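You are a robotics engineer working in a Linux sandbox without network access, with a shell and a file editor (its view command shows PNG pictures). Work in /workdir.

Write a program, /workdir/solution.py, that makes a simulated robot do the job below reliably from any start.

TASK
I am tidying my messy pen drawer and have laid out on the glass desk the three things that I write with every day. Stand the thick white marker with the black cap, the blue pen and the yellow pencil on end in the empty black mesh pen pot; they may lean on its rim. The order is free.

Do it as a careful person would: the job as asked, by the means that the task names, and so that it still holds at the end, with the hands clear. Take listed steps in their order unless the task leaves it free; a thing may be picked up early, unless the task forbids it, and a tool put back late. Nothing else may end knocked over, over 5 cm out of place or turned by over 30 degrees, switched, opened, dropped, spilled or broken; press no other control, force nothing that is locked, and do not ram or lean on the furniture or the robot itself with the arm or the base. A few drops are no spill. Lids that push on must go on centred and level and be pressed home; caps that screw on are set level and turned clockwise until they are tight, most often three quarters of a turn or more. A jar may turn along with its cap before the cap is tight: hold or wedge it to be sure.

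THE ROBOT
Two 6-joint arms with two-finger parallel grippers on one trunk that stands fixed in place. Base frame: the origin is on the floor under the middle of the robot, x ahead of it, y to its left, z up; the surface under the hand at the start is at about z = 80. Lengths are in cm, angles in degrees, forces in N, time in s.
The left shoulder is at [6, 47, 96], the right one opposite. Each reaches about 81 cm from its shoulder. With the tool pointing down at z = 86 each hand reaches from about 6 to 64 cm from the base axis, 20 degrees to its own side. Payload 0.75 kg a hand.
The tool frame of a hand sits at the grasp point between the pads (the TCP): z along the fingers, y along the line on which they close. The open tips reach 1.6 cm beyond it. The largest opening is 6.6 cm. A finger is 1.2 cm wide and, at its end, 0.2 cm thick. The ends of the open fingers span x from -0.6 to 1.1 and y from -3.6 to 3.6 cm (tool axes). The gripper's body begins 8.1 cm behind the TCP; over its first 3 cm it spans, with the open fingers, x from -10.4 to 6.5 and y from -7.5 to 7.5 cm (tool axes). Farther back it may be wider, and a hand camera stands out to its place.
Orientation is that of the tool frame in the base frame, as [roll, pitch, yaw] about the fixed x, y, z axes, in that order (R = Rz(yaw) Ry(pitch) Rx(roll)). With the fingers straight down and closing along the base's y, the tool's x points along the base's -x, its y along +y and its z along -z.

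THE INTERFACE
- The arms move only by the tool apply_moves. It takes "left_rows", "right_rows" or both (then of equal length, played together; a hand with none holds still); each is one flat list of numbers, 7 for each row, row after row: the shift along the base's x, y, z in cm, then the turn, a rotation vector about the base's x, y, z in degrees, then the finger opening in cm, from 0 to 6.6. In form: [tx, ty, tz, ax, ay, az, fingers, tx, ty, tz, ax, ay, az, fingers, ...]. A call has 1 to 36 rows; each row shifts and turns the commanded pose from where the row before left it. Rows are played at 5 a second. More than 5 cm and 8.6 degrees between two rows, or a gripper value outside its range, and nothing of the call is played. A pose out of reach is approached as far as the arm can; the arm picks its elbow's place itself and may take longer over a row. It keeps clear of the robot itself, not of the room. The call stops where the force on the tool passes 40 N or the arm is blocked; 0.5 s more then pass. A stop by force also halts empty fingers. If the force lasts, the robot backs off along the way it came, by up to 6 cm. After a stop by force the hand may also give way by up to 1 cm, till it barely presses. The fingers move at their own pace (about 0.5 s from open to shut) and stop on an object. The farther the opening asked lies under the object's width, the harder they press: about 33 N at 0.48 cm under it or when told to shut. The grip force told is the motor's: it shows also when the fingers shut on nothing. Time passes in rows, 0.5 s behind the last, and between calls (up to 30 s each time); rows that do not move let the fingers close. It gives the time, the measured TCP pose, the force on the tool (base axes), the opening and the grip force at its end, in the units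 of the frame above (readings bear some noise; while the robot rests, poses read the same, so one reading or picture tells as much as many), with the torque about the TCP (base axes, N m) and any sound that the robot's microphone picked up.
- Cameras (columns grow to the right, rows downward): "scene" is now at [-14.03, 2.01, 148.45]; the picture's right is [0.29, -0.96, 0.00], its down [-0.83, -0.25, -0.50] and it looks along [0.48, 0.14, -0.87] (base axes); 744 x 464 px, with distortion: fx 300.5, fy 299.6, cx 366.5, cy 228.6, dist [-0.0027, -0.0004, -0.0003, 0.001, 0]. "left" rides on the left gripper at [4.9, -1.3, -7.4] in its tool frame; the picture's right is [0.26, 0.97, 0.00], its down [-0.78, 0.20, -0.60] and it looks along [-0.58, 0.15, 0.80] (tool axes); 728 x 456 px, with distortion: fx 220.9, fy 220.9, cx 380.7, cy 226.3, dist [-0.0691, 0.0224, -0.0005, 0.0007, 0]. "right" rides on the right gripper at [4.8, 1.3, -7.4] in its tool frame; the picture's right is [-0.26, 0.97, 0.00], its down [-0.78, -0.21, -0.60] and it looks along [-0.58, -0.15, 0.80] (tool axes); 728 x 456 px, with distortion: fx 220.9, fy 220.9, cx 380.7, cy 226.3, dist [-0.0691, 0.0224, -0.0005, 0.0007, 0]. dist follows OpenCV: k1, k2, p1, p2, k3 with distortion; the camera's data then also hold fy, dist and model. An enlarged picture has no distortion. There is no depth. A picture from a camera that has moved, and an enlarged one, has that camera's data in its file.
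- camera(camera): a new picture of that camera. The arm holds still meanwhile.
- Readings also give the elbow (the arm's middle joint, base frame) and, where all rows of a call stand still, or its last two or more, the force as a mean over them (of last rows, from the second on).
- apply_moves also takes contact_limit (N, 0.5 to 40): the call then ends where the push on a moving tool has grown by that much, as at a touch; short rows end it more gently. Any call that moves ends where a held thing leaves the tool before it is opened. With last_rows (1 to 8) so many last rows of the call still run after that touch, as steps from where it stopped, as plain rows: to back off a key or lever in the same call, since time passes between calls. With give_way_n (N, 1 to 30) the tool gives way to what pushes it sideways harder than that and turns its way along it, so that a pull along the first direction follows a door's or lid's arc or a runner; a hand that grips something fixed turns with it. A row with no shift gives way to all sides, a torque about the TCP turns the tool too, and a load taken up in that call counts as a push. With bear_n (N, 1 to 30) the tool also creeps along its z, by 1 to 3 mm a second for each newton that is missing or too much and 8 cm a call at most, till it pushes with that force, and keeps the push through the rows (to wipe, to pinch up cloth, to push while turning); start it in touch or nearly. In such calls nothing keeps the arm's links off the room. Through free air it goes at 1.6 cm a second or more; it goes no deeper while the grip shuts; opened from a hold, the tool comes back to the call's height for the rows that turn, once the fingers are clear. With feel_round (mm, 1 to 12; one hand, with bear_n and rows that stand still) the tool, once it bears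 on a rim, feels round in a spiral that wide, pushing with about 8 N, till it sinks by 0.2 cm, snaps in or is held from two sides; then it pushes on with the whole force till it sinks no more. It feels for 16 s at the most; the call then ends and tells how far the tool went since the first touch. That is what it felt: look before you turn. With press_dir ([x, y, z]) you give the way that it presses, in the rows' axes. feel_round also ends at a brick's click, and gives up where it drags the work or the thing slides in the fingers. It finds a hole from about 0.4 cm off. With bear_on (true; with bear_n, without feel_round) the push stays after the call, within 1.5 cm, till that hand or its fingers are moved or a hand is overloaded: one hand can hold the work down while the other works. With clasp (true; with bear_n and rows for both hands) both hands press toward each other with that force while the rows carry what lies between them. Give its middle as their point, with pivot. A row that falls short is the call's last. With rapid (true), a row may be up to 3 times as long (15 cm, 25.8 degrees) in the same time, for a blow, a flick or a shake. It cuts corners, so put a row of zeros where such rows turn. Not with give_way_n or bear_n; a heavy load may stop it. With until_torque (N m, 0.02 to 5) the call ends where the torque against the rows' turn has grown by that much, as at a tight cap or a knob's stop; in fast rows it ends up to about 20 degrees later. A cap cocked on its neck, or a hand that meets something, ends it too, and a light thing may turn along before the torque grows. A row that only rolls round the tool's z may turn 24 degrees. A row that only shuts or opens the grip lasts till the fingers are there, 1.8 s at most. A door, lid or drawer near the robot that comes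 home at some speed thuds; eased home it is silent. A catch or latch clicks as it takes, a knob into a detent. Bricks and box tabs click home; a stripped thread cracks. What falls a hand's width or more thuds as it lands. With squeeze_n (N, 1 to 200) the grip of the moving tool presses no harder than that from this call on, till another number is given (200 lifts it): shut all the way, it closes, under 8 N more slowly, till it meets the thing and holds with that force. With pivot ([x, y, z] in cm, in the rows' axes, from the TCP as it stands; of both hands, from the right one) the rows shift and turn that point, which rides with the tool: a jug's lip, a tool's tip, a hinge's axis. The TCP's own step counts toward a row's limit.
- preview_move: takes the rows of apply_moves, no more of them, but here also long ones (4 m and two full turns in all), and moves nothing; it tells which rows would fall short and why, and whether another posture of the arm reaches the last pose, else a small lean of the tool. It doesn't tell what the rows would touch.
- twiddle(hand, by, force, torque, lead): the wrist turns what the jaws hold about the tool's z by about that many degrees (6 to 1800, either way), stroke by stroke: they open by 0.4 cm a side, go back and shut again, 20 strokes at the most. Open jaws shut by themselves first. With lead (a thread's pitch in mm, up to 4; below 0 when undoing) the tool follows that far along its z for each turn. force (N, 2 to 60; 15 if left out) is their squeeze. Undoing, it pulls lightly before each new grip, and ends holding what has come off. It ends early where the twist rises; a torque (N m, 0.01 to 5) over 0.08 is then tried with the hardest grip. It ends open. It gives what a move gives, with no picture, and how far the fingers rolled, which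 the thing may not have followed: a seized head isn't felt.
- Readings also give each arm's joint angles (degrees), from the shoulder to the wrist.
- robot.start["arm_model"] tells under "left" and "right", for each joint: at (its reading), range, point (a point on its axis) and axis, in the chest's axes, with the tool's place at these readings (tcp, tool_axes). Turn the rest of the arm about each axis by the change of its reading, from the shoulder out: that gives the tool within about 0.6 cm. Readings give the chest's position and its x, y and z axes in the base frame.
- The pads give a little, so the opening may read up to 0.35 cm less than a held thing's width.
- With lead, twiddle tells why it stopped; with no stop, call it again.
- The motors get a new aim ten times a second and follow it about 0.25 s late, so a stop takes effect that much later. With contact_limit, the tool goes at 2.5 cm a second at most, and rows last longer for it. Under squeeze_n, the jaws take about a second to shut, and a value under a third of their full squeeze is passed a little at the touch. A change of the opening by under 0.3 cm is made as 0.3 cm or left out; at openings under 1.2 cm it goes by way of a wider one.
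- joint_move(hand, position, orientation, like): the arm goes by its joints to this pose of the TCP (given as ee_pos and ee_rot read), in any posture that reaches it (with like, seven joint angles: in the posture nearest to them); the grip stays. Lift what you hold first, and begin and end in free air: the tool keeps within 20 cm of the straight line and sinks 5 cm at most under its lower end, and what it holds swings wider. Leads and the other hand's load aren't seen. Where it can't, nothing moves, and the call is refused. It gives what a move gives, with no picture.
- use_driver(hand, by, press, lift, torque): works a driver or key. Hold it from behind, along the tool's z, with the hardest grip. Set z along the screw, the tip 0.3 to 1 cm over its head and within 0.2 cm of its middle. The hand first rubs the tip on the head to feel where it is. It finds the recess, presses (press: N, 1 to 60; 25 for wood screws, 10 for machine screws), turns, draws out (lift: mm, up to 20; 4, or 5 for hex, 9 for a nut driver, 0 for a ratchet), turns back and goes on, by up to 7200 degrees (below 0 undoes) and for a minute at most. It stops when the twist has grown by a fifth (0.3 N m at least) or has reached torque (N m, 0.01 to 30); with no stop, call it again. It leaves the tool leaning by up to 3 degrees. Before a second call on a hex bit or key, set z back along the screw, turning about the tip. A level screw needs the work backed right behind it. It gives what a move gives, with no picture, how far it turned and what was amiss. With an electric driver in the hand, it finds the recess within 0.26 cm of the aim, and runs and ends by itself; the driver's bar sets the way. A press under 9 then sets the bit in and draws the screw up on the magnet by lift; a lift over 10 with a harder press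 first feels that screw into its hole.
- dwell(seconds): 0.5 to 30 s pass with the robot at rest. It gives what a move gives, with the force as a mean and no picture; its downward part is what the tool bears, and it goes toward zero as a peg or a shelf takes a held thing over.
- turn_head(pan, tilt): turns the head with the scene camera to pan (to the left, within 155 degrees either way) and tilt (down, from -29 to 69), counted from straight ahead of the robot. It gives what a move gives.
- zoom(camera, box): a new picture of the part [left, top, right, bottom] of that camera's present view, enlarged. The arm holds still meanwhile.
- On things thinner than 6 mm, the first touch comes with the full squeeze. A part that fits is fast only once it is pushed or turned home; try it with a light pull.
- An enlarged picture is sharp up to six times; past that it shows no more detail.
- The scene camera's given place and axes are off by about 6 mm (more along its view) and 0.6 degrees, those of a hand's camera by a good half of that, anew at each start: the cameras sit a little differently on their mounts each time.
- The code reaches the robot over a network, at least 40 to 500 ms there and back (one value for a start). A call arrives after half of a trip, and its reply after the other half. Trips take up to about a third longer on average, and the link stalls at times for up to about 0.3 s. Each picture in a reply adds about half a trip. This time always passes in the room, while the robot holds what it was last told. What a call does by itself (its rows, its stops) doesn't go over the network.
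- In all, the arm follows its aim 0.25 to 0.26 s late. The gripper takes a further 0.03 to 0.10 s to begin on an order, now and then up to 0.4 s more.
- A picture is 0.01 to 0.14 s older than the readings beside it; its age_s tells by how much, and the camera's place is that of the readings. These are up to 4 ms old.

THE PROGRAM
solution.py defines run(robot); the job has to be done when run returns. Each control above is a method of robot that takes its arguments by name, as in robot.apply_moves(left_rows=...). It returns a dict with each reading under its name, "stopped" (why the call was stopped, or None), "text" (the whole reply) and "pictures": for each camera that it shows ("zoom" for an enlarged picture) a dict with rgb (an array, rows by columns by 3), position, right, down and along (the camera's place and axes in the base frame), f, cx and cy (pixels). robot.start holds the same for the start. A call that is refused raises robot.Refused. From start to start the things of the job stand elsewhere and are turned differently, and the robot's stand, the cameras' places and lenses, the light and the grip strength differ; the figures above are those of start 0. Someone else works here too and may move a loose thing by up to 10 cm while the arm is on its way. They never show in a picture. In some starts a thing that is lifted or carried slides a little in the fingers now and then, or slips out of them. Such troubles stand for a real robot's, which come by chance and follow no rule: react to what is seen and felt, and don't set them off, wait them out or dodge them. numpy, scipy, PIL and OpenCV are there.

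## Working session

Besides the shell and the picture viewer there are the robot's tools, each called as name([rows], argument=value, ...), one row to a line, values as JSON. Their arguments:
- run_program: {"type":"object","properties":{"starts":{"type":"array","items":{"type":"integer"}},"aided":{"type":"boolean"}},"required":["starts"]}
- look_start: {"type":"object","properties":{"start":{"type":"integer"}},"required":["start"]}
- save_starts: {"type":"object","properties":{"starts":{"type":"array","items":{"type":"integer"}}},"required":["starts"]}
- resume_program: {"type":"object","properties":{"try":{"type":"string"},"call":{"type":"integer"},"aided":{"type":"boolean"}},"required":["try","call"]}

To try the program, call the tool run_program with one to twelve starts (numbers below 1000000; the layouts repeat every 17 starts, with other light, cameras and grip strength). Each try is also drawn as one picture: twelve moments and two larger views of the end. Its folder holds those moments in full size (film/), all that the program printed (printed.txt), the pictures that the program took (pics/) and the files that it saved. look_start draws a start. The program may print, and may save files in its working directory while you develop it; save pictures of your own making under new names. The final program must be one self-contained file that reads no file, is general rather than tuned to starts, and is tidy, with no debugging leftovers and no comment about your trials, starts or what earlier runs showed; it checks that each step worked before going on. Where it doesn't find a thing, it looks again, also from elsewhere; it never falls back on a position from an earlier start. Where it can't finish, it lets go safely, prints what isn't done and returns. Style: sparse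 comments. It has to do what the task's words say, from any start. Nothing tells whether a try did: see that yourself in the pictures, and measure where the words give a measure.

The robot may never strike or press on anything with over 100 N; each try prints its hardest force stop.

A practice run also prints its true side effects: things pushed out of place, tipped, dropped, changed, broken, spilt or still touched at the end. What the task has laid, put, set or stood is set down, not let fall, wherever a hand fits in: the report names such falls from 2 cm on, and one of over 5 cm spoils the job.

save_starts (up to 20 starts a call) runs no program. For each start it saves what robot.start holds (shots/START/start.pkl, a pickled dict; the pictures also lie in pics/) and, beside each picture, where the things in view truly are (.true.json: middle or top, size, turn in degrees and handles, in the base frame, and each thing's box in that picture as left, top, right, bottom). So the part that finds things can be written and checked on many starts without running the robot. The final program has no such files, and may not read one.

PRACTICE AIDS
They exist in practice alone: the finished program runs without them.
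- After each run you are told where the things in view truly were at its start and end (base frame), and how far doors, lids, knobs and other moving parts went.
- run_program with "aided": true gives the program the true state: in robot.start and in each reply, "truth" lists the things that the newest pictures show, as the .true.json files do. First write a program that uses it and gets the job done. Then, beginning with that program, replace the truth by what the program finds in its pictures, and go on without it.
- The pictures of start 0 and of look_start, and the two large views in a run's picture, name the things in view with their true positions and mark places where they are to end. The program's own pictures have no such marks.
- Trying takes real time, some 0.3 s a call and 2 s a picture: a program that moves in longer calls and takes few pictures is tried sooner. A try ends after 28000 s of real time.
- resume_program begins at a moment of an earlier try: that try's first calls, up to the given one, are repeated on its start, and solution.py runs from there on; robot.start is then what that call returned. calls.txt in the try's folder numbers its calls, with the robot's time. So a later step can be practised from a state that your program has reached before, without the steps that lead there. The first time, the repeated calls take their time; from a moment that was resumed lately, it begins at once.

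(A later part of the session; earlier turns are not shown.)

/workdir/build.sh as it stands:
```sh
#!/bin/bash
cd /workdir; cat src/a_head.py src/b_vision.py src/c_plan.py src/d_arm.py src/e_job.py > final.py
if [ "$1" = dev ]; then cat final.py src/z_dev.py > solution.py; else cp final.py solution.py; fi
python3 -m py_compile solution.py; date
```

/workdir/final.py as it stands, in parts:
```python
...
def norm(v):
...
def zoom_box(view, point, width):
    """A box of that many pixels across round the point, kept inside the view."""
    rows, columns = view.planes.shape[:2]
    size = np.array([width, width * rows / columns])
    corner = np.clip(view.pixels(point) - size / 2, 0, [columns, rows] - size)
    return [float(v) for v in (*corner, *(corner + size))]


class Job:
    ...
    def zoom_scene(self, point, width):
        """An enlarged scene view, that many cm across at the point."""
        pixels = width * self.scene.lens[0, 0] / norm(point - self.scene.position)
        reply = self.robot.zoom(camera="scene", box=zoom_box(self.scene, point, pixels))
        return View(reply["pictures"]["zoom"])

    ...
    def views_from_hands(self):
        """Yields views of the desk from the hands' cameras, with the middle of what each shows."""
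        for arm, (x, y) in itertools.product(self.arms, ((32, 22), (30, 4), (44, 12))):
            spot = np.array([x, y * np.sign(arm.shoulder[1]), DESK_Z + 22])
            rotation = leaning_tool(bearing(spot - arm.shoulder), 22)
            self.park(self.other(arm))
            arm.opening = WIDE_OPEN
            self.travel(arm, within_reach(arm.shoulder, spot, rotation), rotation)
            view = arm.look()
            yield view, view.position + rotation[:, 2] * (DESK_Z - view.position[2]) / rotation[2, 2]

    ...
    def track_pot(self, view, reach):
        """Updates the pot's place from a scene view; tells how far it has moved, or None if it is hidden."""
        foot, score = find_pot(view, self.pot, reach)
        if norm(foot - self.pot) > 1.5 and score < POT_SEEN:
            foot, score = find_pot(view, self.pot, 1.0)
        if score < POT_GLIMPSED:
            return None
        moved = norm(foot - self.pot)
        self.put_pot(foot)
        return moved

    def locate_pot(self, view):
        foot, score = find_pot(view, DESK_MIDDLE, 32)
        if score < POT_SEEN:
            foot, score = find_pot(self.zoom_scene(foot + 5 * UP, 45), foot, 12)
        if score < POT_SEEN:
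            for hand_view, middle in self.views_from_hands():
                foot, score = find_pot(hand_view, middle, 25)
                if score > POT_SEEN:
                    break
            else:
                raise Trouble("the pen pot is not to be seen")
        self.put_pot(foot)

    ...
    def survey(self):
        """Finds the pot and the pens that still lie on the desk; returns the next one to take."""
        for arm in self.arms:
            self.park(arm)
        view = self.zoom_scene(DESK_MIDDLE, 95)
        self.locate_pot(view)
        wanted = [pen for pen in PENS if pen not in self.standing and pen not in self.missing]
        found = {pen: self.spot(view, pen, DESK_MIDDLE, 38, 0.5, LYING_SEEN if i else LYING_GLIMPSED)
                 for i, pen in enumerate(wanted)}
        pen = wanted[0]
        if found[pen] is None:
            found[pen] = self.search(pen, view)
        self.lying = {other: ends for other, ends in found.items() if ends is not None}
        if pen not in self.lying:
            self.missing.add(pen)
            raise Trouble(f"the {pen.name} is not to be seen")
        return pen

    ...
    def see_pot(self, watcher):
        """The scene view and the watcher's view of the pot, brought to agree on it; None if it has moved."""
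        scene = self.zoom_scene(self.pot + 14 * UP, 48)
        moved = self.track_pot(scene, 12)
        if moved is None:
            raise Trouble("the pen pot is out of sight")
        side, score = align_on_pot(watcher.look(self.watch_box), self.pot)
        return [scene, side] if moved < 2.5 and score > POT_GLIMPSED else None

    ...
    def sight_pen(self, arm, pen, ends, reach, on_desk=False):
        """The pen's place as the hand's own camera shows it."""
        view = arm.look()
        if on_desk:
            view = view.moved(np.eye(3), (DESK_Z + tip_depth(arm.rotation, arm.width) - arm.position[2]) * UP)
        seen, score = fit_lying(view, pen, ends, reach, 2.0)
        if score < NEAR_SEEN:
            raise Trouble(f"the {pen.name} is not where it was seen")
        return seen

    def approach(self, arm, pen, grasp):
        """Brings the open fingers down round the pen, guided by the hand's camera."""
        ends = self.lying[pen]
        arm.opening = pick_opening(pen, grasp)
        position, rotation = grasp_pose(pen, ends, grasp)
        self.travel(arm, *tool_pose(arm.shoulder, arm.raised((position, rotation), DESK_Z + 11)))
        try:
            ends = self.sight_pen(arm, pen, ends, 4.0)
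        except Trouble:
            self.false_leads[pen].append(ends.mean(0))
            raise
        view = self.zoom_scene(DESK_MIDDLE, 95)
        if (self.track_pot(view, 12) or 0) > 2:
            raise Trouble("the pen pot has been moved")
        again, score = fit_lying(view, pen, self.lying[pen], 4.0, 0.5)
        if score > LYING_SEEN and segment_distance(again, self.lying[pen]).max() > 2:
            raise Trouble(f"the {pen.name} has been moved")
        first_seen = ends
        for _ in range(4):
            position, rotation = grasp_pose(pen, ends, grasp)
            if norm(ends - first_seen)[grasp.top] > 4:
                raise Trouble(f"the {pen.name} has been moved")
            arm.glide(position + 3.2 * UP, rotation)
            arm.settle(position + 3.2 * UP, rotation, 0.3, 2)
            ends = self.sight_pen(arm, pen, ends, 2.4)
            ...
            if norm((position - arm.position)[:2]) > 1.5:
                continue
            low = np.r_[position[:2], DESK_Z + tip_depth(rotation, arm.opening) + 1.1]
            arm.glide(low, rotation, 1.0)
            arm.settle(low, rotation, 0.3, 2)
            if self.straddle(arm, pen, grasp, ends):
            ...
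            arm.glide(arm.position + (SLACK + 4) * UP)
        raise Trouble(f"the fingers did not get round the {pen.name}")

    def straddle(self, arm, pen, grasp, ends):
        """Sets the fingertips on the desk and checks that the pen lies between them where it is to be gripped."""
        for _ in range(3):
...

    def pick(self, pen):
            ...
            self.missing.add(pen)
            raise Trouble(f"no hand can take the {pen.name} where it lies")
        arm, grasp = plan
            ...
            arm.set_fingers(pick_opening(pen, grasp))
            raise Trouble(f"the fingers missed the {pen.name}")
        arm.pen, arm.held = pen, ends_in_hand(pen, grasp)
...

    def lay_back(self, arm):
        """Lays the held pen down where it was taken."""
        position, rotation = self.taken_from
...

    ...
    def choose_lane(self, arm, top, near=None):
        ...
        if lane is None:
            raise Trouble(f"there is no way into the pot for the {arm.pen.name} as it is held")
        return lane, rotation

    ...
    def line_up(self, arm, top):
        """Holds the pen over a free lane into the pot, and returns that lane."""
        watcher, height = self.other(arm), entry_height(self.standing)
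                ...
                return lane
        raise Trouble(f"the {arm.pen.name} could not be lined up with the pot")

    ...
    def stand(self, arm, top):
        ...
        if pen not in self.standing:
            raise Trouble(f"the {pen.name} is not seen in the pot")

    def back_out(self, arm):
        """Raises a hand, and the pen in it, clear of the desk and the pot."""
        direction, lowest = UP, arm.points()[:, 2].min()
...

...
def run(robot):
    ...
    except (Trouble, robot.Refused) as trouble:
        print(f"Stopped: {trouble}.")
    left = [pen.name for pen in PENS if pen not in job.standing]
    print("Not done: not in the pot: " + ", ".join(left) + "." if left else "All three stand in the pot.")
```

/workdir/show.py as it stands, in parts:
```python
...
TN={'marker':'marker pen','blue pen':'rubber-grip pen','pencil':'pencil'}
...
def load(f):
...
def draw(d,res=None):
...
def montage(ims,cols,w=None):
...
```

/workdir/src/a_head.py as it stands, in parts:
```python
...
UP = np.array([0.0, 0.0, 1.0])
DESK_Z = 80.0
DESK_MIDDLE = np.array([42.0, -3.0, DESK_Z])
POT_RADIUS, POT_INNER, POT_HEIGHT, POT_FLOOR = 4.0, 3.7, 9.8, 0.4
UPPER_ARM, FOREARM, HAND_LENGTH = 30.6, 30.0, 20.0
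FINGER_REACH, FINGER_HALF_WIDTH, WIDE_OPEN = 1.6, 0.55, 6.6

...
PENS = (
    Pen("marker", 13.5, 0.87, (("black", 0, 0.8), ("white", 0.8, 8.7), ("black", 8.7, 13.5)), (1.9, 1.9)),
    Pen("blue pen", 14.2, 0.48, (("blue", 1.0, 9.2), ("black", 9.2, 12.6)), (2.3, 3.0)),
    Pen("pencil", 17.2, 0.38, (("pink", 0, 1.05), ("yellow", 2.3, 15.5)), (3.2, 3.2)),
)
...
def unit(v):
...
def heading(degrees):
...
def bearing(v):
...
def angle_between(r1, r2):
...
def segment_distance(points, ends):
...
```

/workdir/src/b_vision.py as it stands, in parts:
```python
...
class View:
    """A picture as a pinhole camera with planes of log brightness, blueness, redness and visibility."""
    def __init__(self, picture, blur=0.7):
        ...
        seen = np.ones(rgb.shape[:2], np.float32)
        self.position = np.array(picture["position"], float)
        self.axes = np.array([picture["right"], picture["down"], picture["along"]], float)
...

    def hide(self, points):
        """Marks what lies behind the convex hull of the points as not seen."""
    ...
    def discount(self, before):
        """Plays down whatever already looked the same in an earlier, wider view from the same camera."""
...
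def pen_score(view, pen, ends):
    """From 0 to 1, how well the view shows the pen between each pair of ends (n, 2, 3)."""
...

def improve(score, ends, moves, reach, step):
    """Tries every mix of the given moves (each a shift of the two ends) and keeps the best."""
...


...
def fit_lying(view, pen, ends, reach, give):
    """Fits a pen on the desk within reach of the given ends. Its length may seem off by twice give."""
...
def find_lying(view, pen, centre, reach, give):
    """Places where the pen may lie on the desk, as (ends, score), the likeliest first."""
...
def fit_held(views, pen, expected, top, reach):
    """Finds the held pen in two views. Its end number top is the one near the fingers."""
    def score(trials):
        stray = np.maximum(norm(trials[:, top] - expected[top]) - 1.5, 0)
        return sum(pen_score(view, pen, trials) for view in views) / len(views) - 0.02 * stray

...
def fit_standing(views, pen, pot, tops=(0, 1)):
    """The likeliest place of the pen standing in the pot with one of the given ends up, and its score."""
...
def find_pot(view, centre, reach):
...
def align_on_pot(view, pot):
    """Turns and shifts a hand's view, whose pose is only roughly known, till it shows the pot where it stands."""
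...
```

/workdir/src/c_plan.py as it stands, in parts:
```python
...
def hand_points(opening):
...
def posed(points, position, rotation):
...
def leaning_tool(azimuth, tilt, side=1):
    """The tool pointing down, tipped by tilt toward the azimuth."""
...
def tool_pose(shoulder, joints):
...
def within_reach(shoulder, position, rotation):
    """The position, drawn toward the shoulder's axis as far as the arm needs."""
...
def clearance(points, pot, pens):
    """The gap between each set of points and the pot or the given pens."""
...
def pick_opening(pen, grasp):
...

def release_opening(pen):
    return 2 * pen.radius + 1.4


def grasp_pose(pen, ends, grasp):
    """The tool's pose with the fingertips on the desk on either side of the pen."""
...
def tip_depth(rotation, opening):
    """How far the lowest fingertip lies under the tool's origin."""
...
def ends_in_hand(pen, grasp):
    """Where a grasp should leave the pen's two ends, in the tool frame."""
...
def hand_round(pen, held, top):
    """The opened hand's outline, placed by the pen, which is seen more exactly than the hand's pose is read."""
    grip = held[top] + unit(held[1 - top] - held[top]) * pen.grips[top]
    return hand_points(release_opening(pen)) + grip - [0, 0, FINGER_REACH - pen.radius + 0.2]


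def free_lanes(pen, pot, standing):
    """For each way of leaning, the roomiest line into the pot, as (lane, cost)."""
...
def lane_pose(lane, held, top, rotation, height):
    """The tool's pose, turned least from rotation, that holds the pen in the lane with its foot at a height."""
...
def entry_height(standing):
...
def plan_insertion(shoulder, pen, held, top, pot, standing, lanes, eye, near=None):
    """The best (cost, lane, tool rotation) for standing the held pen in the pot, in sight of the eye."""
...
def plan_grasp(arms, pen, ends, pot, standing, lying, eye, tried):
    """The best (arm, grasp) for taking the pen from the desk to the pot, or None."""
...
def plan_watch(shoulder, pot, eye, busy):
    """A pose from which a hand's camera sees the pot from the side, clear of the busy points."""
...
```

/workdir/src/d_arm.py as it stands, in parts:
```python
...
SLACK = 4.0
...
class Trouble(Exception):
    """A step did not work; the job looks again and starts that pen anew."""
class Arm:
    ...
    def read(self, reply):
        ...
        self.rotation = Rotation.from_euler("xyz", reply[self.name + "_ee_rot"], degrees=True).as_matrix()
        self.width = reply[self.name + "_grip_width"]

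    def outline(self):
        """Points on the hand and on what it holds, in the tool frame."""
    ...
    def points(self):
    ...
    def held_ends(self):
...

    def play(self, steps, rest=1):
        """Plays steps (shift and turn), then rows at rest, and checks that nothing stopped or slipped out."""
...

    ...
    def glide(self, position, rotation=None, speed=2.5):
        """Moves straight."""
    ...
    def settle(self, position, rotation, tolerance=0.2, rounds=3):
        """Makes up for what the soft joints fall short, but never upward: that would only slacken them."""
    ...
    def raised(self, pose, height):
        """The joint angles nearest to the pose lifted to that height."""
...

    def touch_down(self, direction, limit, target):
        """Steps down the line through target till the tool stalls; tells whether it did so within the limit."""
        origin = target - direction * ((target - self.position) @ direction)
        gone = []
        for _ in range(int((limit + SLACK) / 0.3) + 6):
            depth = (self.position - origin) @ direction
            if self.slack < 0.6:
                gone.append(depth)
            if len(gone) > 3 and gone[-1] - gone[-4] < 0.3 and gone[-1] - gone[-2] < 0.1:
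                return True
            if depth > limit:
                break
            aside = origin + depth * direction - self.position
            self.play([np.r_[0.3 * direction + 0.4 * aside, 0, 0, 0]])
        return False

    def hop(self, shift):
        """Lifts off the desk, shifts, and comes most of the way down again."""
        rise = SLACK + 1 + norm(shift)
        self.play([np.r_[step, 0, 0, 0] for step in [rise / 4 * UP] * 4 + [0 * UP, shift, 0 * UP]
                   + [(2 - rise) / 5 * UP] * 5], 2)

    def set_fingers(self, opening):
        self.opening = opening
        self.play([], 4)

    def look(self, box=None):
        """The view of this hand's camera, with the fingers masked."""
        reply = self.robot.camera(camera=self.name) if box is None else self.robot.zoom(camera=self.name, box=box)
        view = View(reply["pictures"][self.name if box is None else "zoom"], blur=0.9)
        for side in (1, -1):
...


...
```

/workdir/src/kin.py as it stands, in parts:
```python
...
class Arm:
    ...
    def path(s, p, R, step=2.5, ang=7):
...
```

View /tmp/m.png

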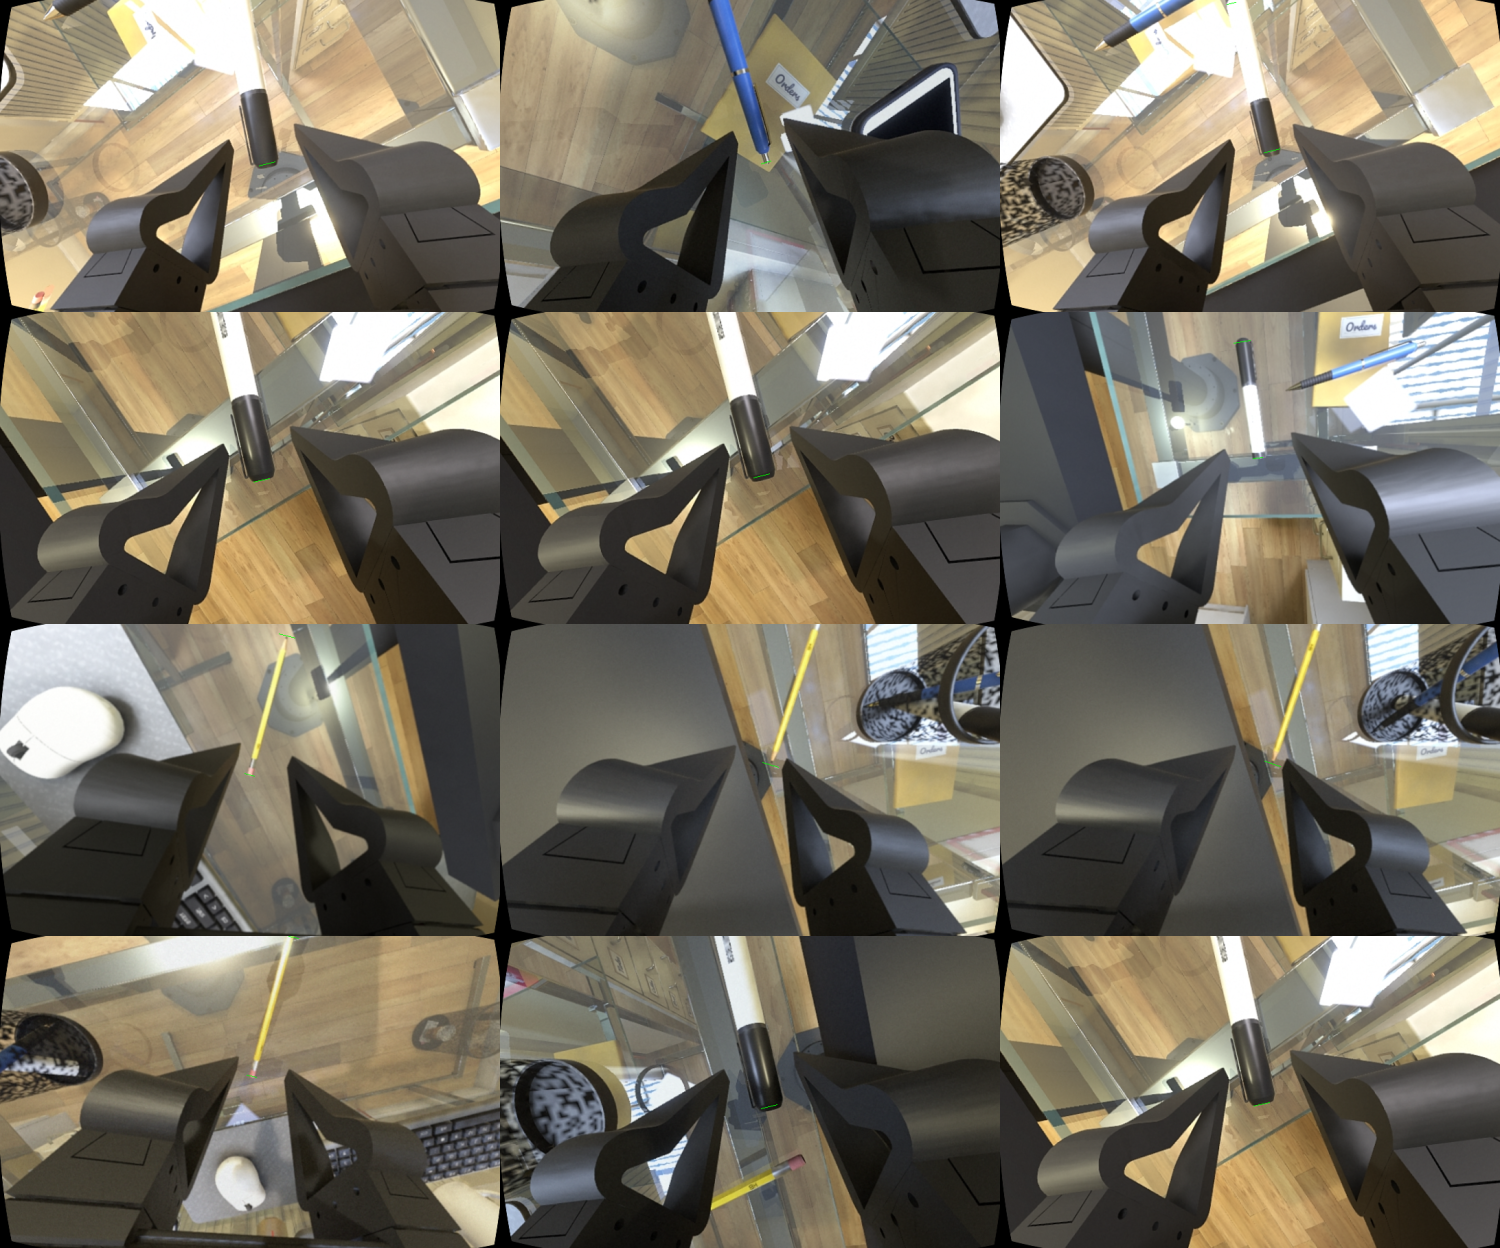

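```bash
cd /workdir && cat > ev5.py <<'E'
"""held / standing evaluation over dumps"""
import sys,glob,time,os; sys.path.insert(0,'/workdir')
from show import *
np.set_printoptions(precision=2,suppress=True,linewidth=200)
def true_ends(t,pen):
    dz=t['foot_top_z'][1]-t['foot_top_z'][0]; tl=np.radians(t['tilt'])
    return np.array(t['centre']),t['yaw'],t['tilt']
res={0:[],1:[]};st={0:[],1:[]};neg={0:[],1:[]};ims=[]
for run in sorted(sum([glob.glob(f'/workdir/runs/{p}') for p in sys.argv[2:]],[])):
    fs=sorted(glob.glob(run+'/d*.pkl'))
    if not fs: continue
    bg=load(fs[0])['args'][0]; pot=None
    for f in fs:
        if 'find_pot' in f: pot=pickle.load(open(f,'rb'))['result'][0]
        if sys.argv[1] not in f: continue
        for disc in (0,1):
            d=load(f); vs,pen=d['args'][:2]; t=d['truth'].get(TN[pen.name]); tp=d['truth'].get('pen pot')
            if not t or not tp: continue
            if disc: vs[0].discount(bg)
            off=np.r_[pot[:2]-tp['centre'][:2],0]; c=np.array(t['centre'])+off
            inpot=np.linalg.norm((c-pot)[:2])<4
            if 'held' in f:
                e,s=F.fit_held(*d['args'])
                if np.linalg.norm((c-pot)[:2])>14: neg[disc].append(s); continue
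                err=e.mean(0)-c; res[disc].append((np.linalg.norm(err[:2]),err[2],s,f.split('runs/')[1][:15],pen.name))
                if disc and np.linalg.norm(err[:2])>1.0: ims+=draw(d,(e,s))
            else:
                e,s=F.fit_standing(*d['args'])
                if inpot: err=e.mean(0)-c; res[disc].append((np.linalg.norm(err[:2]),err[2],s,f.split('runs/')[1][:15],pen.name))
                else: neg[disc].append(s)
                if disc and inpot and np.linalg.norm(err[:2])>0.8: ims+=draw(d,(e,s))
                for other in F.PENS:
                    to=d['truth'].get(TN[other.name])
                    if other!=pen and (not to or to['centre'][2]<83): neg[disc].append(F.fit_standing(vs,other,pot)[1])
for disc in (0,1):
    R=res[disc]; print('discount',disc,len(R),'xy err',np.percentile([r[0] for r in R],[50,90,100]),'z',np.percentile([r[1] for r in R],[0,10,50,90,100]),'score',np.percentile([r[2] for r in R],[0,10,50]),'neg',np.sort(neg[disc])[::-1][:5])
    for r in sorted(R,key=lambda r:-r[0])[:5]: print('   %.2f %.2f %.2f'%r[:3],*r[3:])
if ims: montage(ims[:12],4)
E
(python3 ev5.py held '009*' '011*' > /tmp/h.txt; cp /tmp/m.png /tmp/h.png) & sleep 1; python3 ev5.py standing '008*' '009*' '011*'; cp /tmp/m.png /tmp/s.png; wait; cat /tmp/h.txt
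```

```text
discount 0 30 xy err [0.27 0.65 0.94] z [-0.41 -0.2   0.18  0.43  0.84] score [0.35 0.42 0.54] neg [0.54 0.54 0.54 0.54 0.54]
   0.94 -0.41 0.48 011_start6/d041 marker
   0.74 0.84 0.45 009_start3/d099 pencil
   0.71 -0.05 0.42 011_start6/d068 marker
   0.64 0.26 0.45 011_start1/d088 blue pen
   0.50 0.29 0.48 011_start6/d069 blue pen
discount 1 30 xy err [0.26 0.45 0.63] z [-0.32 -0.19  0.17  0.39  0.66] score [0.35 0.42 0.53] neg [0.33 0.33 0.33 0.33 0.32]
   0.63 0.24 0.44 011_start1/d088 blue pen
   0.60 -0.23 0.45 011_start6/d041 marker
   0.50 0.29 0.48 011_start6/d069 blue pen
   0.45 -0.32 0.53 009_start3/d097 marker
   0.44 0.07 0.46 009_start0/d067 marker
discount 0 90 xy err [0.32 1.16 4.93] z [-1.61 -0.38  0.1   0.66  1.75] score [0.39 0.51 0.7 ] neg [0.34 0.26]
   4.93 -1.15 0.39 011_start6/d038 marker
   4.44 -1.53 0.51 011_start6/d032 marker
   3.95 -0.90 0.42 011_start6/d035 marker
   3.83 -0.40 0.53 011_start5/d031 marker
   2.35 -0.26 0.59 009_start3/d014 marker
discount 1 90 xy err [0.32 0.91 4.54] z [-1.87 -0.36  0.13  0.55  1.45] score [0.36 0.51 0.69] neg [0.34 0.26]
   4.54 -1.87 0.51 011_start6/d032 marker
   3.89 -0.30 0.45 011_start5/d031 marker
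   3.80 -0.95 0.36 011_start6/d035 marker
   2.87 0.31 0.45 011_start6/d038 marker
   1.84 -1.61 0.54 009_start0/d028 marker
```

View /tmp/h.png

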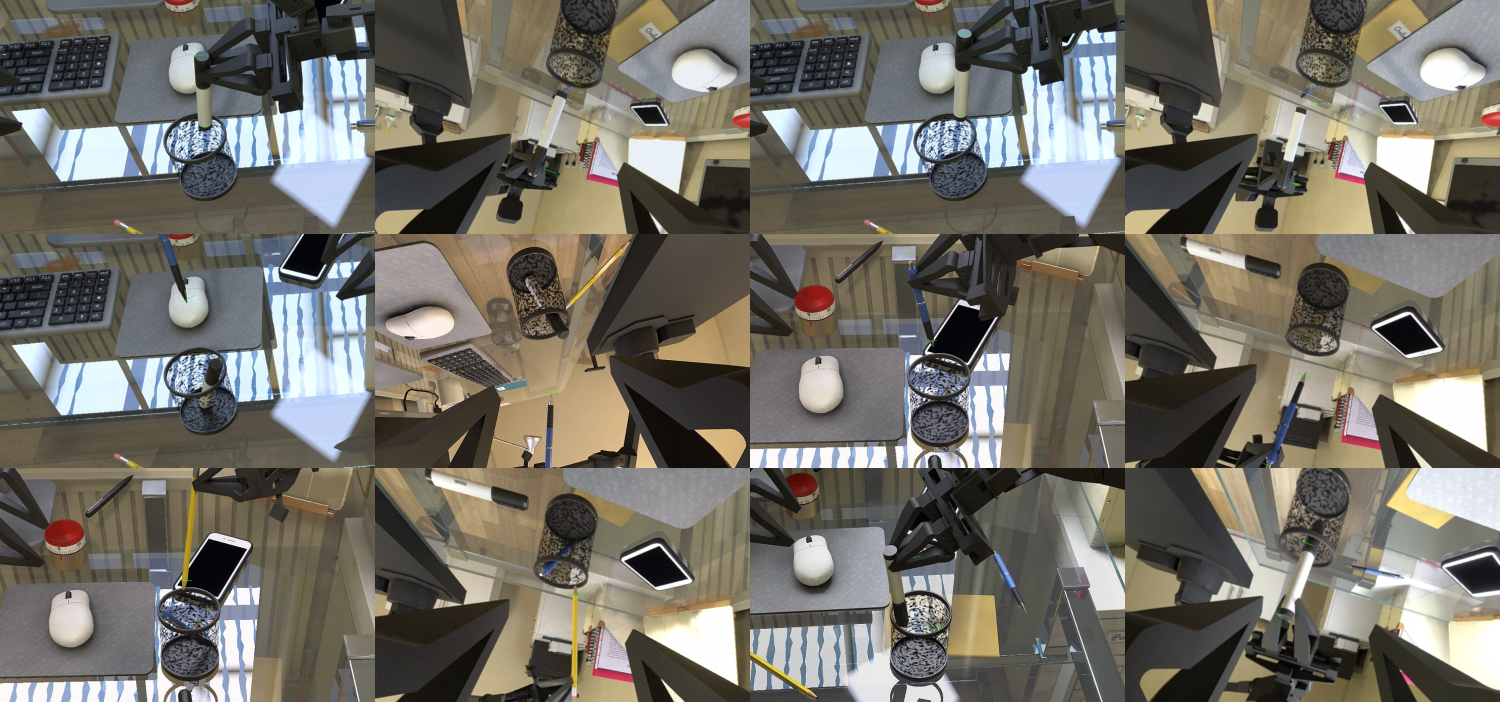

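```bash
cd /workdir && python3 - <<'E'
import glob,re,numpy as np
np.set_printoptions(precision=1,suppress=True,linewidth=220)
for run in sorted(glob.glob('runs/011*'))+['runs/009_start3']:
    seqs=[];cur=[];prev=None
    for l in open(run+'/moves.txt'):
        m=re.match(r'(\d+) ([\d.]+) (\w+) (\d+) \[(.*?)\] \[(.*?)\] \[(.*?)\]',l)
        if not m: continue
        cmd=np.array(m[5].split(),float);p=np.array(eval(m[6]));f=np.array(eval(m[7]))
        if m[4]=='2' and prev is not None: cur.append((prev[2]-p[2],f[2]))
        elif cur: seqs.append(cur);cur=[]
        prev=p
    print(run[5:])
    for s in seqs[:6]: print('   ',' '.join('%.2f/%.0f'%x for x in s[-9:]))
E
```

```text
011_start0
    0.22/6 0.39/4 0.22/6 0.02/13 0.00/16
    0.30/5 0.47/6 0.02/6 0.01/8 0.03/10
    0.33/5 0.25/6 0.52/5 0.28/5 0.31/6 0.24/5 0.26/6 0.00/9 0.01/11
    0.00/12 0.00/13 0.00/17
    0.19/6 0.36/4 0.14/9 0.02/10 0.02/13
011_start1
    0.32/6 0.32/7 0.27/5 0.35/6 0.18/8 0.00/12 0.03/18
    -0.01/6 0.00/7 0.02/7
    0.29/6 0.18/6 0.44/5 0.21/7 0.00/8 0.00/7
    0.04/6
    0.15/4 0.17/5 0.37/5 0.37/4 0.03/6 0.03/7 0.02/8
011_start2
    0.26/6 0.36/6 0.30/6 0.40/7 0.01/12 0.00/18 0.01/23
011_start4
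    0.26/4 0.24/4 0.34/3 0.30/5 0.01/8 0.02/13 0.00/17
    0.27/3 0.48/3 0.19/4 0.05/6 0.02/8
    0.25/4 0.37/3 0.25/4 0.02/5 0.30/5 0.25/7 0.02/11 0.00/14
    0.00/14 0.01/15 0.00/16
    0.21/6 0.26/5 0.36/5 0.25/6 0.08/8 0.02/9 0.01/10
    0.20/5 0.16/5 0.33/5 0.30/5 0.17/12 0.00/14 0.01/16
011_start5
    0.29/6 0.31/6 0.32/6 0.30/6 0.03/9 0.02/13 0.05/19
    0.32/6 0.27/6 0.31/6 0.28/6 0.27/6 0.39/5 0.18/6 0.33/6
    0.22/6 0.40/6 0.30/6 0.01/10 0.03/14 -0.01/18
    0.33/6 0.37/6 0.17/8 0.01/11 -0.01/15
    0.04/5 0.30/6 0.28/5 0.33/5 0.18/5 0.03/8 0.06/8
011_start6
    0.28/5 0.25/6 0.29/5 0.30/4 0.26/5 0.16/4 0.03/5 0.01/7
    0.28/5 0.32/6 0.39/4 0.33/4 0.18/5 0.24/6 0.06/7 0.01/8 0.02/10
    0.37/4 0.22/4 0.29/4 0.37/4 0.14/8 0.00/10 0.03/15
    0.00/16 0.01/18 0.00/21
    0.15/2 0.25/2 0.17/4 0.01/6 0.01/7
    0.35/6 0.28/4 0.29/6 0.27/7 0.00/10 0.00/13
009_start3
    0.28/7 0.27/6 0.33/7 0.31/7 0.26/6 0.29/8 0.02/13 0.00/18 0.02/21
    0.30/4 0.24/6 0.23/6 0.14/8 -0.01/9 0.01/11
    0.31/5 0.31/6 0.31/6 0.01/9 0.00/12 0.02/14
    0.31/5 0.13/7 0.30/5 0.22/6 0.19/7 0.02/8 -0.01/10
    0.24/5 0.27/5 0.25/5 0.15/7 0.02/12 0.01/16
    0.28/6 0.28/5 0.35/4 0.21/4 0.17/6 0.15/6 0.00/7 0.05/9
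```

```bash
cd /workdir && python3 - <<'E'
s=open('src/d_arm.py').read()
s=s.replace("""        self.width = reply[self.name + "_grip_width"]
""","""        self.width = reply[self.name + "_grip_width"]
        self.push = reply[self.name + "_force"][2]
""")
a=s.index("    def touch_down"); b=s.index("    def hop(")
s=s[:a]+'''    def touch_down(self, direction, limit, target):
        """Steps down the line through target till the tool stalls; tells whether it did so within the limit."""
        origin = target - direction * ((target - self.position) @ direction)
        depth, friction, stalls = 0.0, 4.5, 0
        for _ in range(int((limit + SLACK) / 0.3) + 6):
            aside = origin + depth * direction - self.position
            taut = self.slack < 0.6
            self.play([np.r_[0.3 * direction + 0.4 * aside, 0, 0, 0]])
            progress = (self.position - origin) @ direction - depth
            depth += progress
            if progress > 0.2:
                friction = max(friction, self.push)
            stalls = stalls + taut if progress < 0.1 else 0
            if stalls == 3 or (progress < 0.1 and self.push > friction + 3.5):
                return True
            if depth > limit:
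                break
        return False

    def ease_off(self):
        """Takes the weight off the fingertips without lifting them."""
        for _ in range(8):
            if self.push < 3.5:
                break
            self.play([np.r_[0.25 * UP, 0, 0, 0]])

'''+s[b:]
open('src/d_arm.py','w').write(s)

s=open('src/b_vision.py').read()
s=s.replace('''def improve(''','''def stereo_score(views, pen, ends):
    first, second = (np.maximum(pen_score(view, pen, ends), 0) + 0.05 for view in views)
    return np.sqrt(first * second) - 0.05


def improve(''')
s=s.replace("sum(pen_score(view, pen, trials) for view in views) / len(views)","stereo_score(views, pen, trials)")
open('src/b_vision.py','w').write(s)
E
cat > src/e_job.py <<'E'
# ---------------------------------------------------------------- the job

POT_SEEN, POT_GLIMPSED = 0.45, 0.3
LYING_SEEN, LYING_GLIMPSED, NEAR_SEEN = 0.55, 0.35, 0.42
HELD_SEEN, STANDING_SEEN, STANDING_GLIMPSED = 0.33, 0.38, 0.22
ATTEMPTS = 9


def zoom_box(view, point, width):
    """A box of that many pixels across round the point, kept inside the view."""
    rows, columns = view.planes.shape[:2]
    size = np.array([width, width * rows / columns])
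    corner = np.clip(view.pixels(point) - size / 2, 0, [columns, rows] - size)
    return [float(v) for v in (*corner, *(corner + size))]


class Job:
    def __init__(self, robot):
        self.robot = robot
        self.arms = [Arm(robot, "left"), Arm(robot, "right")]
        self.scene = self.background = self.side_view = self.watch_box = None
        self.pot = self.taken_from = None
        self.lying, self.standing = {}, {}
        self.brought = set()
        self.setbacks = dict.fromkeys(PENS, 0)
        self.failed_grasps = {pen: [] for pen in PENS}
        self.false_leads = {pen: [] for pen in PENS}

    # ---- getting about

    def other(self, arm):
        return self.arms[arm is self.arms[0]]

    def travel(self, arm, position, rotation):
        pot = DESK_MIDDLE if self.pot is None else self.pot
        arm.travel(position, rotation, pot, self.standing)

    def park(self, arm):
        position = np.array([28.0, 0.8 * arm.shoulder[1], DESK_Z + 26])
        rotation = leaning_tool(0, 0)
        if norm(arm.position - position) > 4 or angle_between(arm.rotation, rotation) > 10:
            self.travel(arm, position, rotation)

    def back_out(self, arm):
        """Raises a hand, and the pen in it, clear of the desk and the pot."""
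        direction = UP
        if arm.pen is not None:
            ends = arm.held_ends()
            along = unit(ends[ends[:, 2].argmax()] - ends[ends[:, 2].argmin()])
            direction = along if along[2] > 0.8 else UP
        rise = entry_height(self.standing) - arm.points()[:, 2].min()
        if rise > 0:
            goal = arm.position + direction * (rise + arm.slack_up) / direction[2]
            arm.glide(within_reach(arm.shoulder, goal, arm.rotation), speed=1.5)

    # ---- finding things

    def aim_head(self):
        sight = DESK_MIDDLE - self.robot.start["pictures"]["scene"]["position"]
        self.robot.turn_head(pan=float(bearing(sight)), tilt=float(np.degrees(np.arcsin(-unit(sight)[2]))))
        self.scene = View(self.robot.camera(camera="scene")["pictures"]["scene"])

    def zoom_scene(self, point, width):
        """An enlarged scene view, that many cm across at the point."""
        pixels = width * self.scene.lens[0, 0] / norm(point - self.scene.position)
        reply = self.robot.zoom(camera="scene", box=zoom_box(self.scene, point, pixels))
        return View(reply["pictures"]["zoom"])

    def views_from_hands(self):
        """Yields views of the desk from the hands' cameras, with the middle of what each shows."""
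        for arm, (x, y) in itertools.product(self.arms, ((32, 22), (30, 4), (46, 10))):
            spot = np.array([x, y * np.sign(arm.shoulder[1]), DESK_Z + 22])
            rotation = leaning_tool(bearing(spot - arm.shoulder), 22)
            self.park(self.other(arm))
            arm.opening = WIDE_OPEN
            self.travel(arm, within_reach(arm.shoulder, spot, rotation), rotation)
            view = arm.look()
            yield view, view.position + rotation[:, 2] * (DESK_Z - view.position[2]) / rotation[2, 2]

    def put_pot(self, foot):
        if self.pot is not None:
            self.standing = {pen: ends + foot - self.pot for pen, ends in self.standing.items()}
        self.pot = foot

    def locate_pot(self, view):
        foot, score = find_pot(view, DESK_MIDDLE, 32)
        if score < POT_SEEN:
            foot, score = find_pot(self.zoom_scene(foot + 5 * UP, 45), foot, 12)
        if score < POT_SEEN:
            for hand_view, middle in self.views_from_hands():
                foot, score = find_pot(hand_view, middle, 25)
                if score > POT_SEEN:
                    break
            else:
                raise Trouble("the pen pot is not to be seen")
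        self.put_pot(foot)

    def track_pot(self, view):
        """Updates the pot's place from a scene view; tells how far it has moved, or None if it is hidden."""
        foot, score = find_pot(view, self.pot, 12)
        if norm(foot - self.pot) > 1.5 and score < POT_SEEN:
            foot, score = find_pot(view, self.pot, 1.0)
        if score < POT_GLIMPSED:
            return None
        moved = norm(foot - self.pot)
        self.put_pot(foot)
        return moved

    def spot(self, view, pen, centre, reach, give):
        """The likeliest place of the pen on the desk, as (ends, score); places that proved wrong count less."""
        places = [(ends, score - 0.2 * sum(norm(ends - lead).max() < 3 for lead in self.false_leads[pen]))
                  for ends, score in find_lying(view, pen, centre, reach, give)
                  if segment_distance(self.pot, ends) > POT_RADIUS - 0.8]
        return max(places, key=lambda place: place[1], default=(None, 0))

    def survey(self):
        """Finds the pot and the pens on the desk; returns each one's likeliest place, also a doubtful one."""
        for arm in self.arms:
            self.park(arm)
        view = self.zoom_scene(DESK_MIDDLE, 95)
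        if self.background is None:
            self.background = copy.deepcopy(view)
        self.locate_pot(view)
        ring = self.pot + POT_RADIUS * heading(np.arange(0, 360, 15))
        view.hide(np.vstack([ring, ring + POT_HEIGHT * UP]))
        places = {pen: self.spot(view, pen, DESK_MIDDLE, 38, 0.5) for pen in PENS if pen not in self.standing}
        self.lying = {pen: ends for pen, (ends, score) in places.items() if score > LYING_SEEN}
        return places

    def locate(self, pen):
        """Finds the pen, on the desk or in the pot, looking from more places if need be."""
        guess, guess_score = self.survey()[pen]
        if pen in self.lying:
            return
        in_pot, pot_score = None, 0
        if pen in self.brought:
            self.watch_pot(self.arms[0])
            in_pot, pot_score = fit_standing(self.see_pot(self.arms[0]), pen, self.pot)
        if pot_score < STANDING_SEEN:
            for view, middle in self.views_from_hands():
                ends, score = self.spot(view, pen, middle, 24, 2.0)
                if score > LYING_SEEN:
                    self.lying[pen] = ends
                    return
        if pot_score > STANDING_GLIMPSED and pot_score > guess_score - 0.15:
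            self.standing[pen] = in_pot
        elif guess_score > LYING_GLIMPSED:
            self.lying[pen] = guess
        else:
            self.setbacks[pen] += 2
            raise Trouble(f"the {pen.name} is not to be seen")

    def watch_pot(self, watcher):
        """Brings a free hand to where its camera sees the pot from the side, and aligns that view on the pot."""
        watcher.opening = WIDE_OPEN
        for _ in range(2):
            self.travel(watcher, *plan_watch(watcher.shoulder, self.pot, self.scene.position,
                                             self.other(watcher).points()))
            moved = self.track_pot(self.zoom_scene(self.pot + 14 * UP, 48))
            self.watch_box = zoom_box(watcher.look(), self.pot + 13 * UP, 430)
            self.side_view, score = align_on_pot(watcher.look(self.watch_box), self.pot)
            if moved is not None and moved < 2 and score > POT_GLIMPSED:
                return
        raise Trouble("the pen pot cannot be seen from two sides")

    def see_pot(self, watcher):
        """New views of the pot from the scene camera and from the watching hand."""
        scene = self.zoom_scene(self.pot + 14 * UP, 48)
        if self.track_pot(scene) is None:
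            raise Trouble("the pen pot is out of sight")
        scene.discount(self.background)
        side = watcher.look(self.watch_box)
        side.position, side.axes = self.side_view.position, self.side_view.axes
        return [scene, side]

    def inspect_pot(self, watcher):
        """Checks on the pens that were stood in the pot, and notes how they lean now."""
        views = self.see_pot(watcher)
        for pen, known in list(self.standing.items()):
            self.standing[pen], score = fit_standing(views, pen, self.pot, [known[:, 2].argmax()])
            if score < STANDING_GLIMPSED:
                del self.standing[pen]

    # ---- taking a pen

    def sight_pen(self, arm, pen, ends, reach, on_desk=False):
        """The pen's place as the hand's own camera shows it."""
        view = arm.look()
        if on_desk:
            view = view.moved(np.eye(3), (DESK_Z + tip_depth(arm.rotation, arm.width) - arm.position[2]) * UP)
        seen, score = fit_lying(view, pen, ends, reach, 2.0)
        if score < NEAR_SEEN or fit_lying(view, pen, seen[::-1], 4.0, 2.0)[1] > score + 0.15:
            self.false_leads[pen].append(self.lying[pen])
            raise Trouble(f"the {pen.name} is not where it was seen")
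        return seen

    def check_unmoved(self, pen):
        view = self.zoom_scene(DESK_MIDDLE, 95)
        if (self.track_pot(view) or 0) > 2:
            raise Trouble("the pen pot has been moved")
        ends, score = fit_lying(view, pen, self.lying[pen], 4.0, 0.5)
        if score > LYING_SEEN and not self.setbacks[pen] and segment_distance(ends, self.lying[pen]).max() > 2:
            raise Trouble(f"the {pen.name} has been moved")

    def approach(self, arm, pen, grasp):
        """Brings the open fingers down round the pen, guided by the hand's camera."""
        arm.opening = pick_opening(pen, grasp)
        self.travel(arm, *tool_pose(arm.shoulder, arm.raised(grasp_pose(pen, self.lying[pen], grasp), DESK_Z + 11)))
        ends = first_seen = self.sight_pen(arm, pen, self.lying[pen], 4.0)
        self.check_unmoved(pen)
        for _ in range(4):
            if norm(ends - first_seen)[grasp.top] > 4:
                raise Trouble(f"the {pen.name} has been moved")
            position, rotation = grasp_pose(pen, ends, grasp)
            arm.glide(position + 3.2 * UP, rotation)
            arm.settle(position + 3.2 * UP, rotation, 0.3, 2)
            ends = self.sight_pen(arm, pen, ends, 2.4)
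            position, rotation = grasp_pose(pen, ends, grasp)
            if norm((position - arm.position)[:2]) > 1.5:
                continue
            low = np.r_[position[:2], DESK_Z + tip_depth(rotation, arm.opening) + 1.1]
            arm.glide(low, rotation, 1.0)
            arm.settle(low, rotation, 0.3, 2)
            if self.straddle(arm, pen, grasp, ends):
                return
            arm.glide(arm.position + (SLACK + 4) * UP)
        self.failed_grasps[pen].append((arm, grasp.top))
        raise Trouble(f"the fingers did not get round the {pen.name}")

    def straddle(self, arm, pen, grasp, ends):
        """Sets the fingertips on the desk and checks that the pen lies between them where it is to be gripped."""
        for _ in range(3):
            position, rotation = grasp_pose(pen, ends, grasp)
            floor = DESK_Z + tip_depth(rotation, arm.opening)
            if not arm.touch_down(-UP, arm.position[2] - floor + 2.2, position) or arm.position[2] > floor + 1.6:
                return False
            arm.ease_off()
            ends = self.sight_pen(arm, pen, ends, 1.6, on_desk=True)
            miss = (grasp_pose(pen, ends, grasp)[0] - arm.position) * [1, 1, 0]
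            along = unit(ends[1] - ends[0])
            if abs(miss @ along) < 0.6 and norm(np.cross(miss, along)) < arm.opening / 2 - pen.radius - 0.5:
                return True
            if norm(miss) > 2.5:
                return False
            arm.hop(miss)
        return False

    def pick(self, pen):
        """Takes the pen by one end; returns the arm and the number of that end."""
        plan = plan_grasp(self.arms, pen, self.lying[pen], self.pot, self.standing, self.lying,
                          self.scene.position, self.failed_grasps[pen])
        if plan is None:
            self.setbacks[pen] += 2
            self.false_leads[pen].append(self.lying[pen])
            raise Trouble(f"no hand can take the {pen.name} where it lies")
        arm, grasp = plan
        self.park(self.other(arm))
        self.approach(arm, pen, grasp)
        if grasp.roll:
            # The lower finger rises as it closes, so the hand has to follow it down.
            arm.set_fingers(2 * pen.radius + 0.7)
            arm.touch_down(-UP, 1.2, arm.position)
            arm.ease_off()
        arm.set_fingers(0.0)
        if not pen.radius < arm.width < 2 * pen.radius + 0.6:
            self.failed_grasps[pen].append((arm, grasp.top))
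            raise Trouble(f"the fingers missed the {pen.name}")
        arm.pen, arm.held = pen, ends_in_hand(pen, grasp)
        self.taken_from = (arm.position, arm.rotation)
        del self.lying[pen]
        arm.glide(arm.position + 6 * UP, speed=1.5)
        return arm, grasp.top

    def lay_back(self, arm):
        """Lays the held pen down where it was taken."""
        position, rotation = self.taken_from
        self.back_out(arm)
        self.park(self.other(arm))
        self.travel(arm, position + 4 * UP, rotation)
        arm.touch_down(-UP, 6.0, position)
        arm.ease_off()
        arm.let_go()

    # ---- standing it in the pot

    def choose_lane(self, arm, top, near=None):
        lanes = free_lanes(arm.pen, self.pot, self.standing)
        _, lane, rotation = plan_insertion(arm.shoulder, arm.pen, arm.held, top, self.pot, self.standing, lanes,
                                           self.scene.position, near)
        if lane is None:
            raise Trouble(f"there is no way into the pot for the {arm.pen.name} as it is held")
        return lane, rotation

    def measure_held(self, arm, top, reach):
        """The held pen's ends as they are seen against the pot, or None."""
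        views = self.see_pot(self.other(arm))
        ends, score = fit_held(views, arm.pen, arm.held_ends(), top, reach)
        return ends if score > HELD_SEEN else None

    def line_up(self, arm, top):
        """Holds the pen over a free lane into the pot, and returns that lane."""
        watcher, height = self.other(arm), entry_height(self.standing)
        self.brought.add(arm.pen)
        for _ in range(3):
            self.track_pot(self.zoom_scene(self.pot + 5 * UP, 48))
            lane, rotation = self.choose_lane(arm, top)
            self.park(watcher)
            self.travel(arm, *lane_pose(lane, arm.held, top, rotation, height + 1))
            self.watch_pot(watcher)
            ends = self.measure_held(arm, top, 6.0)
            if ends is None:
                continue
            arm.note_held(ends)
            lane, rotation = self.choose_lane(arm, top, arm.rotation)
            if angle_between(rotation, arm.rotation) < 35:
                arm.glide(*lane_pose(lane, arm.held, top, rotation, height))
                return lane
        raise Trouble(f"the {arm.pen.name} could not be lined up with the pot")

    def bring_to(self, arm, top, lane, height):
        """Moves the pen's foot down the lane to that height, and returns the pen's ends as seen there, or None."""
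        pose = lane_pose(lane, arm.held, top, arm.rotation, height)
        arm.glide(*pose, speed=1.2)
        arm.settle(*pose)
        return self.measure_held(arm, top, 3.0)

    def enter(self, arm, top, lane):
        """Threads the pen into the pot along the lane; tells whether it is in, and the pot where it was."""
        pot, rim = self.pot, DESK_Z + POT_HEIGHT
        line = np.array([lane.foot, lane.foot + 40 * lane.up])
        for height in (entry_height(self.standing), rim + 1.4):
            for _ in range(3):
                ends = self.bring_to(arm, top, lane, height)
                if ends is None or norm(self.pot - pot) > 0.8:
                    return False
                arm.note_held(ends)
                off = segment_distance(ends, line)
                if off[1 - top] < 0.6 and off[top] < 1.2:
                    break
            if off[1 - top] > 1.3:
                return False
        ends = self.bring_to(arm, top, lane, rim - 4.5)
        if ends is not None:
            # Seen through the mesh, the pen's place is less sure than before.
            arm.note_held((ends + arm.held_ends()) / 2)
        foot = arm.held_ends()[1 - top]
        return norm(self.pot - pot) < 0.8 and norm((foot - pot)[:2]) < POT_INNER and foot[2] < rim - 3

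    def set_down(self, arm, top, lane):
        """Lowers the pen till it stands on the pot's floor; tells whether it got there."""
        pose = lane_pose(lane, arm.held, top, arm.rotation, lane.foot[2] + 1.2)
        arm.glide(*pose, speed=0.8)
        arm.settle(*pose, rounds=2)
        position, rotation = lane_pose(lane, arm.held, top, arm.rotation, lane.foot[2])
        spare = clearance(posed(hand_round(arm.pen, arm.held, top), position, rotation), self.pot, {})
        arm.touch_down(-lane.up, (arm.position - position) @ lane.up + min(spare, 1.2), position)
        arm.ease_off()
        return arm.held_ends()[1 - top, 2] < lane.foot[2] + 1.6

    def stand(self, arm, top):
        pen = arm.pen
        for _ in range(3):
            lane = self.line_up(arm, top)
            if self.enter(arm, top, lane) and self.set_down(arm, top, lane):
                break
            self.back_out(arm)
        else:
            raise Trouble(f"the {pen.name} does not go into the pot")
        self.standing[pen] = arm.held_ends()
        arm.let_go()
        arm.glide(arm.position + 7 * lane.up, speed=1.2)
        self.park(arm)
        self.inspect_pot(self.other(arm))
        if pen not in self.standing:
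            raise Trouble(f"the {pen.name} is not seen in the pot")

    # ---- the whole of it

    def free_hands(self):
        for arm in self.arms:
            if arm.pen is not None:
                self.lay_back(arm)
            elif arm.opening == 0:
                arm.let_go()
        for arm in self.arms:
            self.back_out(arm)
            self.park(arm)

    def next_pen(self):
        """The pens go in their order, but one that keeps failing waits for the others."""
        waiting = [pen for pen in PENS if pen not in self.standing and self.setbacks[pen] < ATTEMPTS]
        return min(waiting, key=lambda pen: self.setbacks[pen] // 3, default=None)

    def work(self):
        self.aim_head()
        for pen in iter(self.next_pen, None):
            try:
                self.locate(pen)
                if pen in self.lying:
                    self.stand(*self.pick(pen))
            except Trouble as trouble:
                print(f"Setback: {trouble}.")
                self.free_hands()
            self.setbacks[pen] += 1


def run(robot):
    job = Job(robot)
    try:
        job.work()
        job.free_hands()
    except (Trouble, robot.Refused) as trouble:
        print(f"Stopped: {trouble}.")
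    left = [pen.name for pen in PENS if pen not in job.standing]
    print("Not done: not in the pot: " + ", ".join(left) + "." if left else "All three stand in the pot.")
E
python3 - <<'E'
s=open('/workdir/src/e_job.py').read()
s=s.replace("(rise + arm.slack_up)","(rise + SLACK - arm.slack)").replace("pot_score = None, 0","in_score = None, 0").replace("in_pot, pot_score = fit","in_pot, in_score = fit").replace("if pot_score < ","if in_score < ").replace("if pot_score > STANDING_GLIMPSED and pot_score >","if in_score > STANDING_GLIMPSED and in_score >")
open('/workdir/src/e_job.py','w').write(s)
s=open('/workdir/src/d_arm.py').read()
s=s.replace('''    def play(self''','''    def note_held(self, ends):
        self.held = (ends - self.position) @ self.rotation

    def play(self''')
s=s.replace('''    def look(self''','''    def let_go(self):
        self.pen = None
        self.set_fingers(min(self.width + RELEASE_GAP, WIDE_OPEN))

    def look(self''')
open('/workdir/src/d_arm.py','w').write(s)
s=open('/workdir/src/c_plan.py').read()
s=s.replace('''def release_opening(pen):
    return 2 * pen.radius + 1.4


''','').replace("hand_points(release_opening(pen))","hand_points(2 * pen.radius + RELEASE_GAP)")
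open('/workdir/src/c_plan.py','w').write(s)
s=open('/workdir/src/a_head.py').read()
s=s.replace("FINGER_REACH, FINGER_HALF_WIDTH, WIDE_OPEN = 1.6, 0.55, 6.6","FINGER_REACH, FINGER_HALF_WIDTH, WIDE_OPEN, RELEASE_GAP = 1.6, 0.55, 6.6, 1.5")
open('/workdir/src/a_head.py','w').write(s)
E
./build.sh dev; (python3 ev5.py held '009*' '011*' | tail -6 > /tmp/h.txt) & python3 ev5.py standing '008*' '009*' '011*' | tail -6; wait; cat /tmp/h.txt
```

```text
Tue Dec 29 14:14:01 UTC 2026
discount 1 30 xy err [0.27 0.61 0.95] z [-0.33 -0.25  0.23  0.43  0.94] score [0.35 0.39 0.52] neg [0.34 0.34 0.32 0.32 0.32]
   0.95 -0.32 0.43 011_start6/d041 marker
   0.84 0.94 0.45 011_start6/d069 blue pen
   0.66 0.32 0.40 009_start3/d099 pencil
   0.61 0.05 0.48 011_start1/d088 blue pen
   0.45 -0.32 0.53 009_start3/d097 marker
discount 1 90 xy err [0.32 1.07 4.54] z [-2.03 -0.36  0.1   0.45  1.45] score [0.36 0.47 0.69] neg [0.34 0.26]
   4.54 -2.03 0.49 011_start6/d032 marker
   3.89 -0.30 0.43 011_start5/d031 marker
   3.80 -0.95 0.36 011_start6/d035 marker
   2.69 0.29 0.43 011_start6/d038 marker
   1.84 -1.61 0.52 009_start0/d028 marker
```

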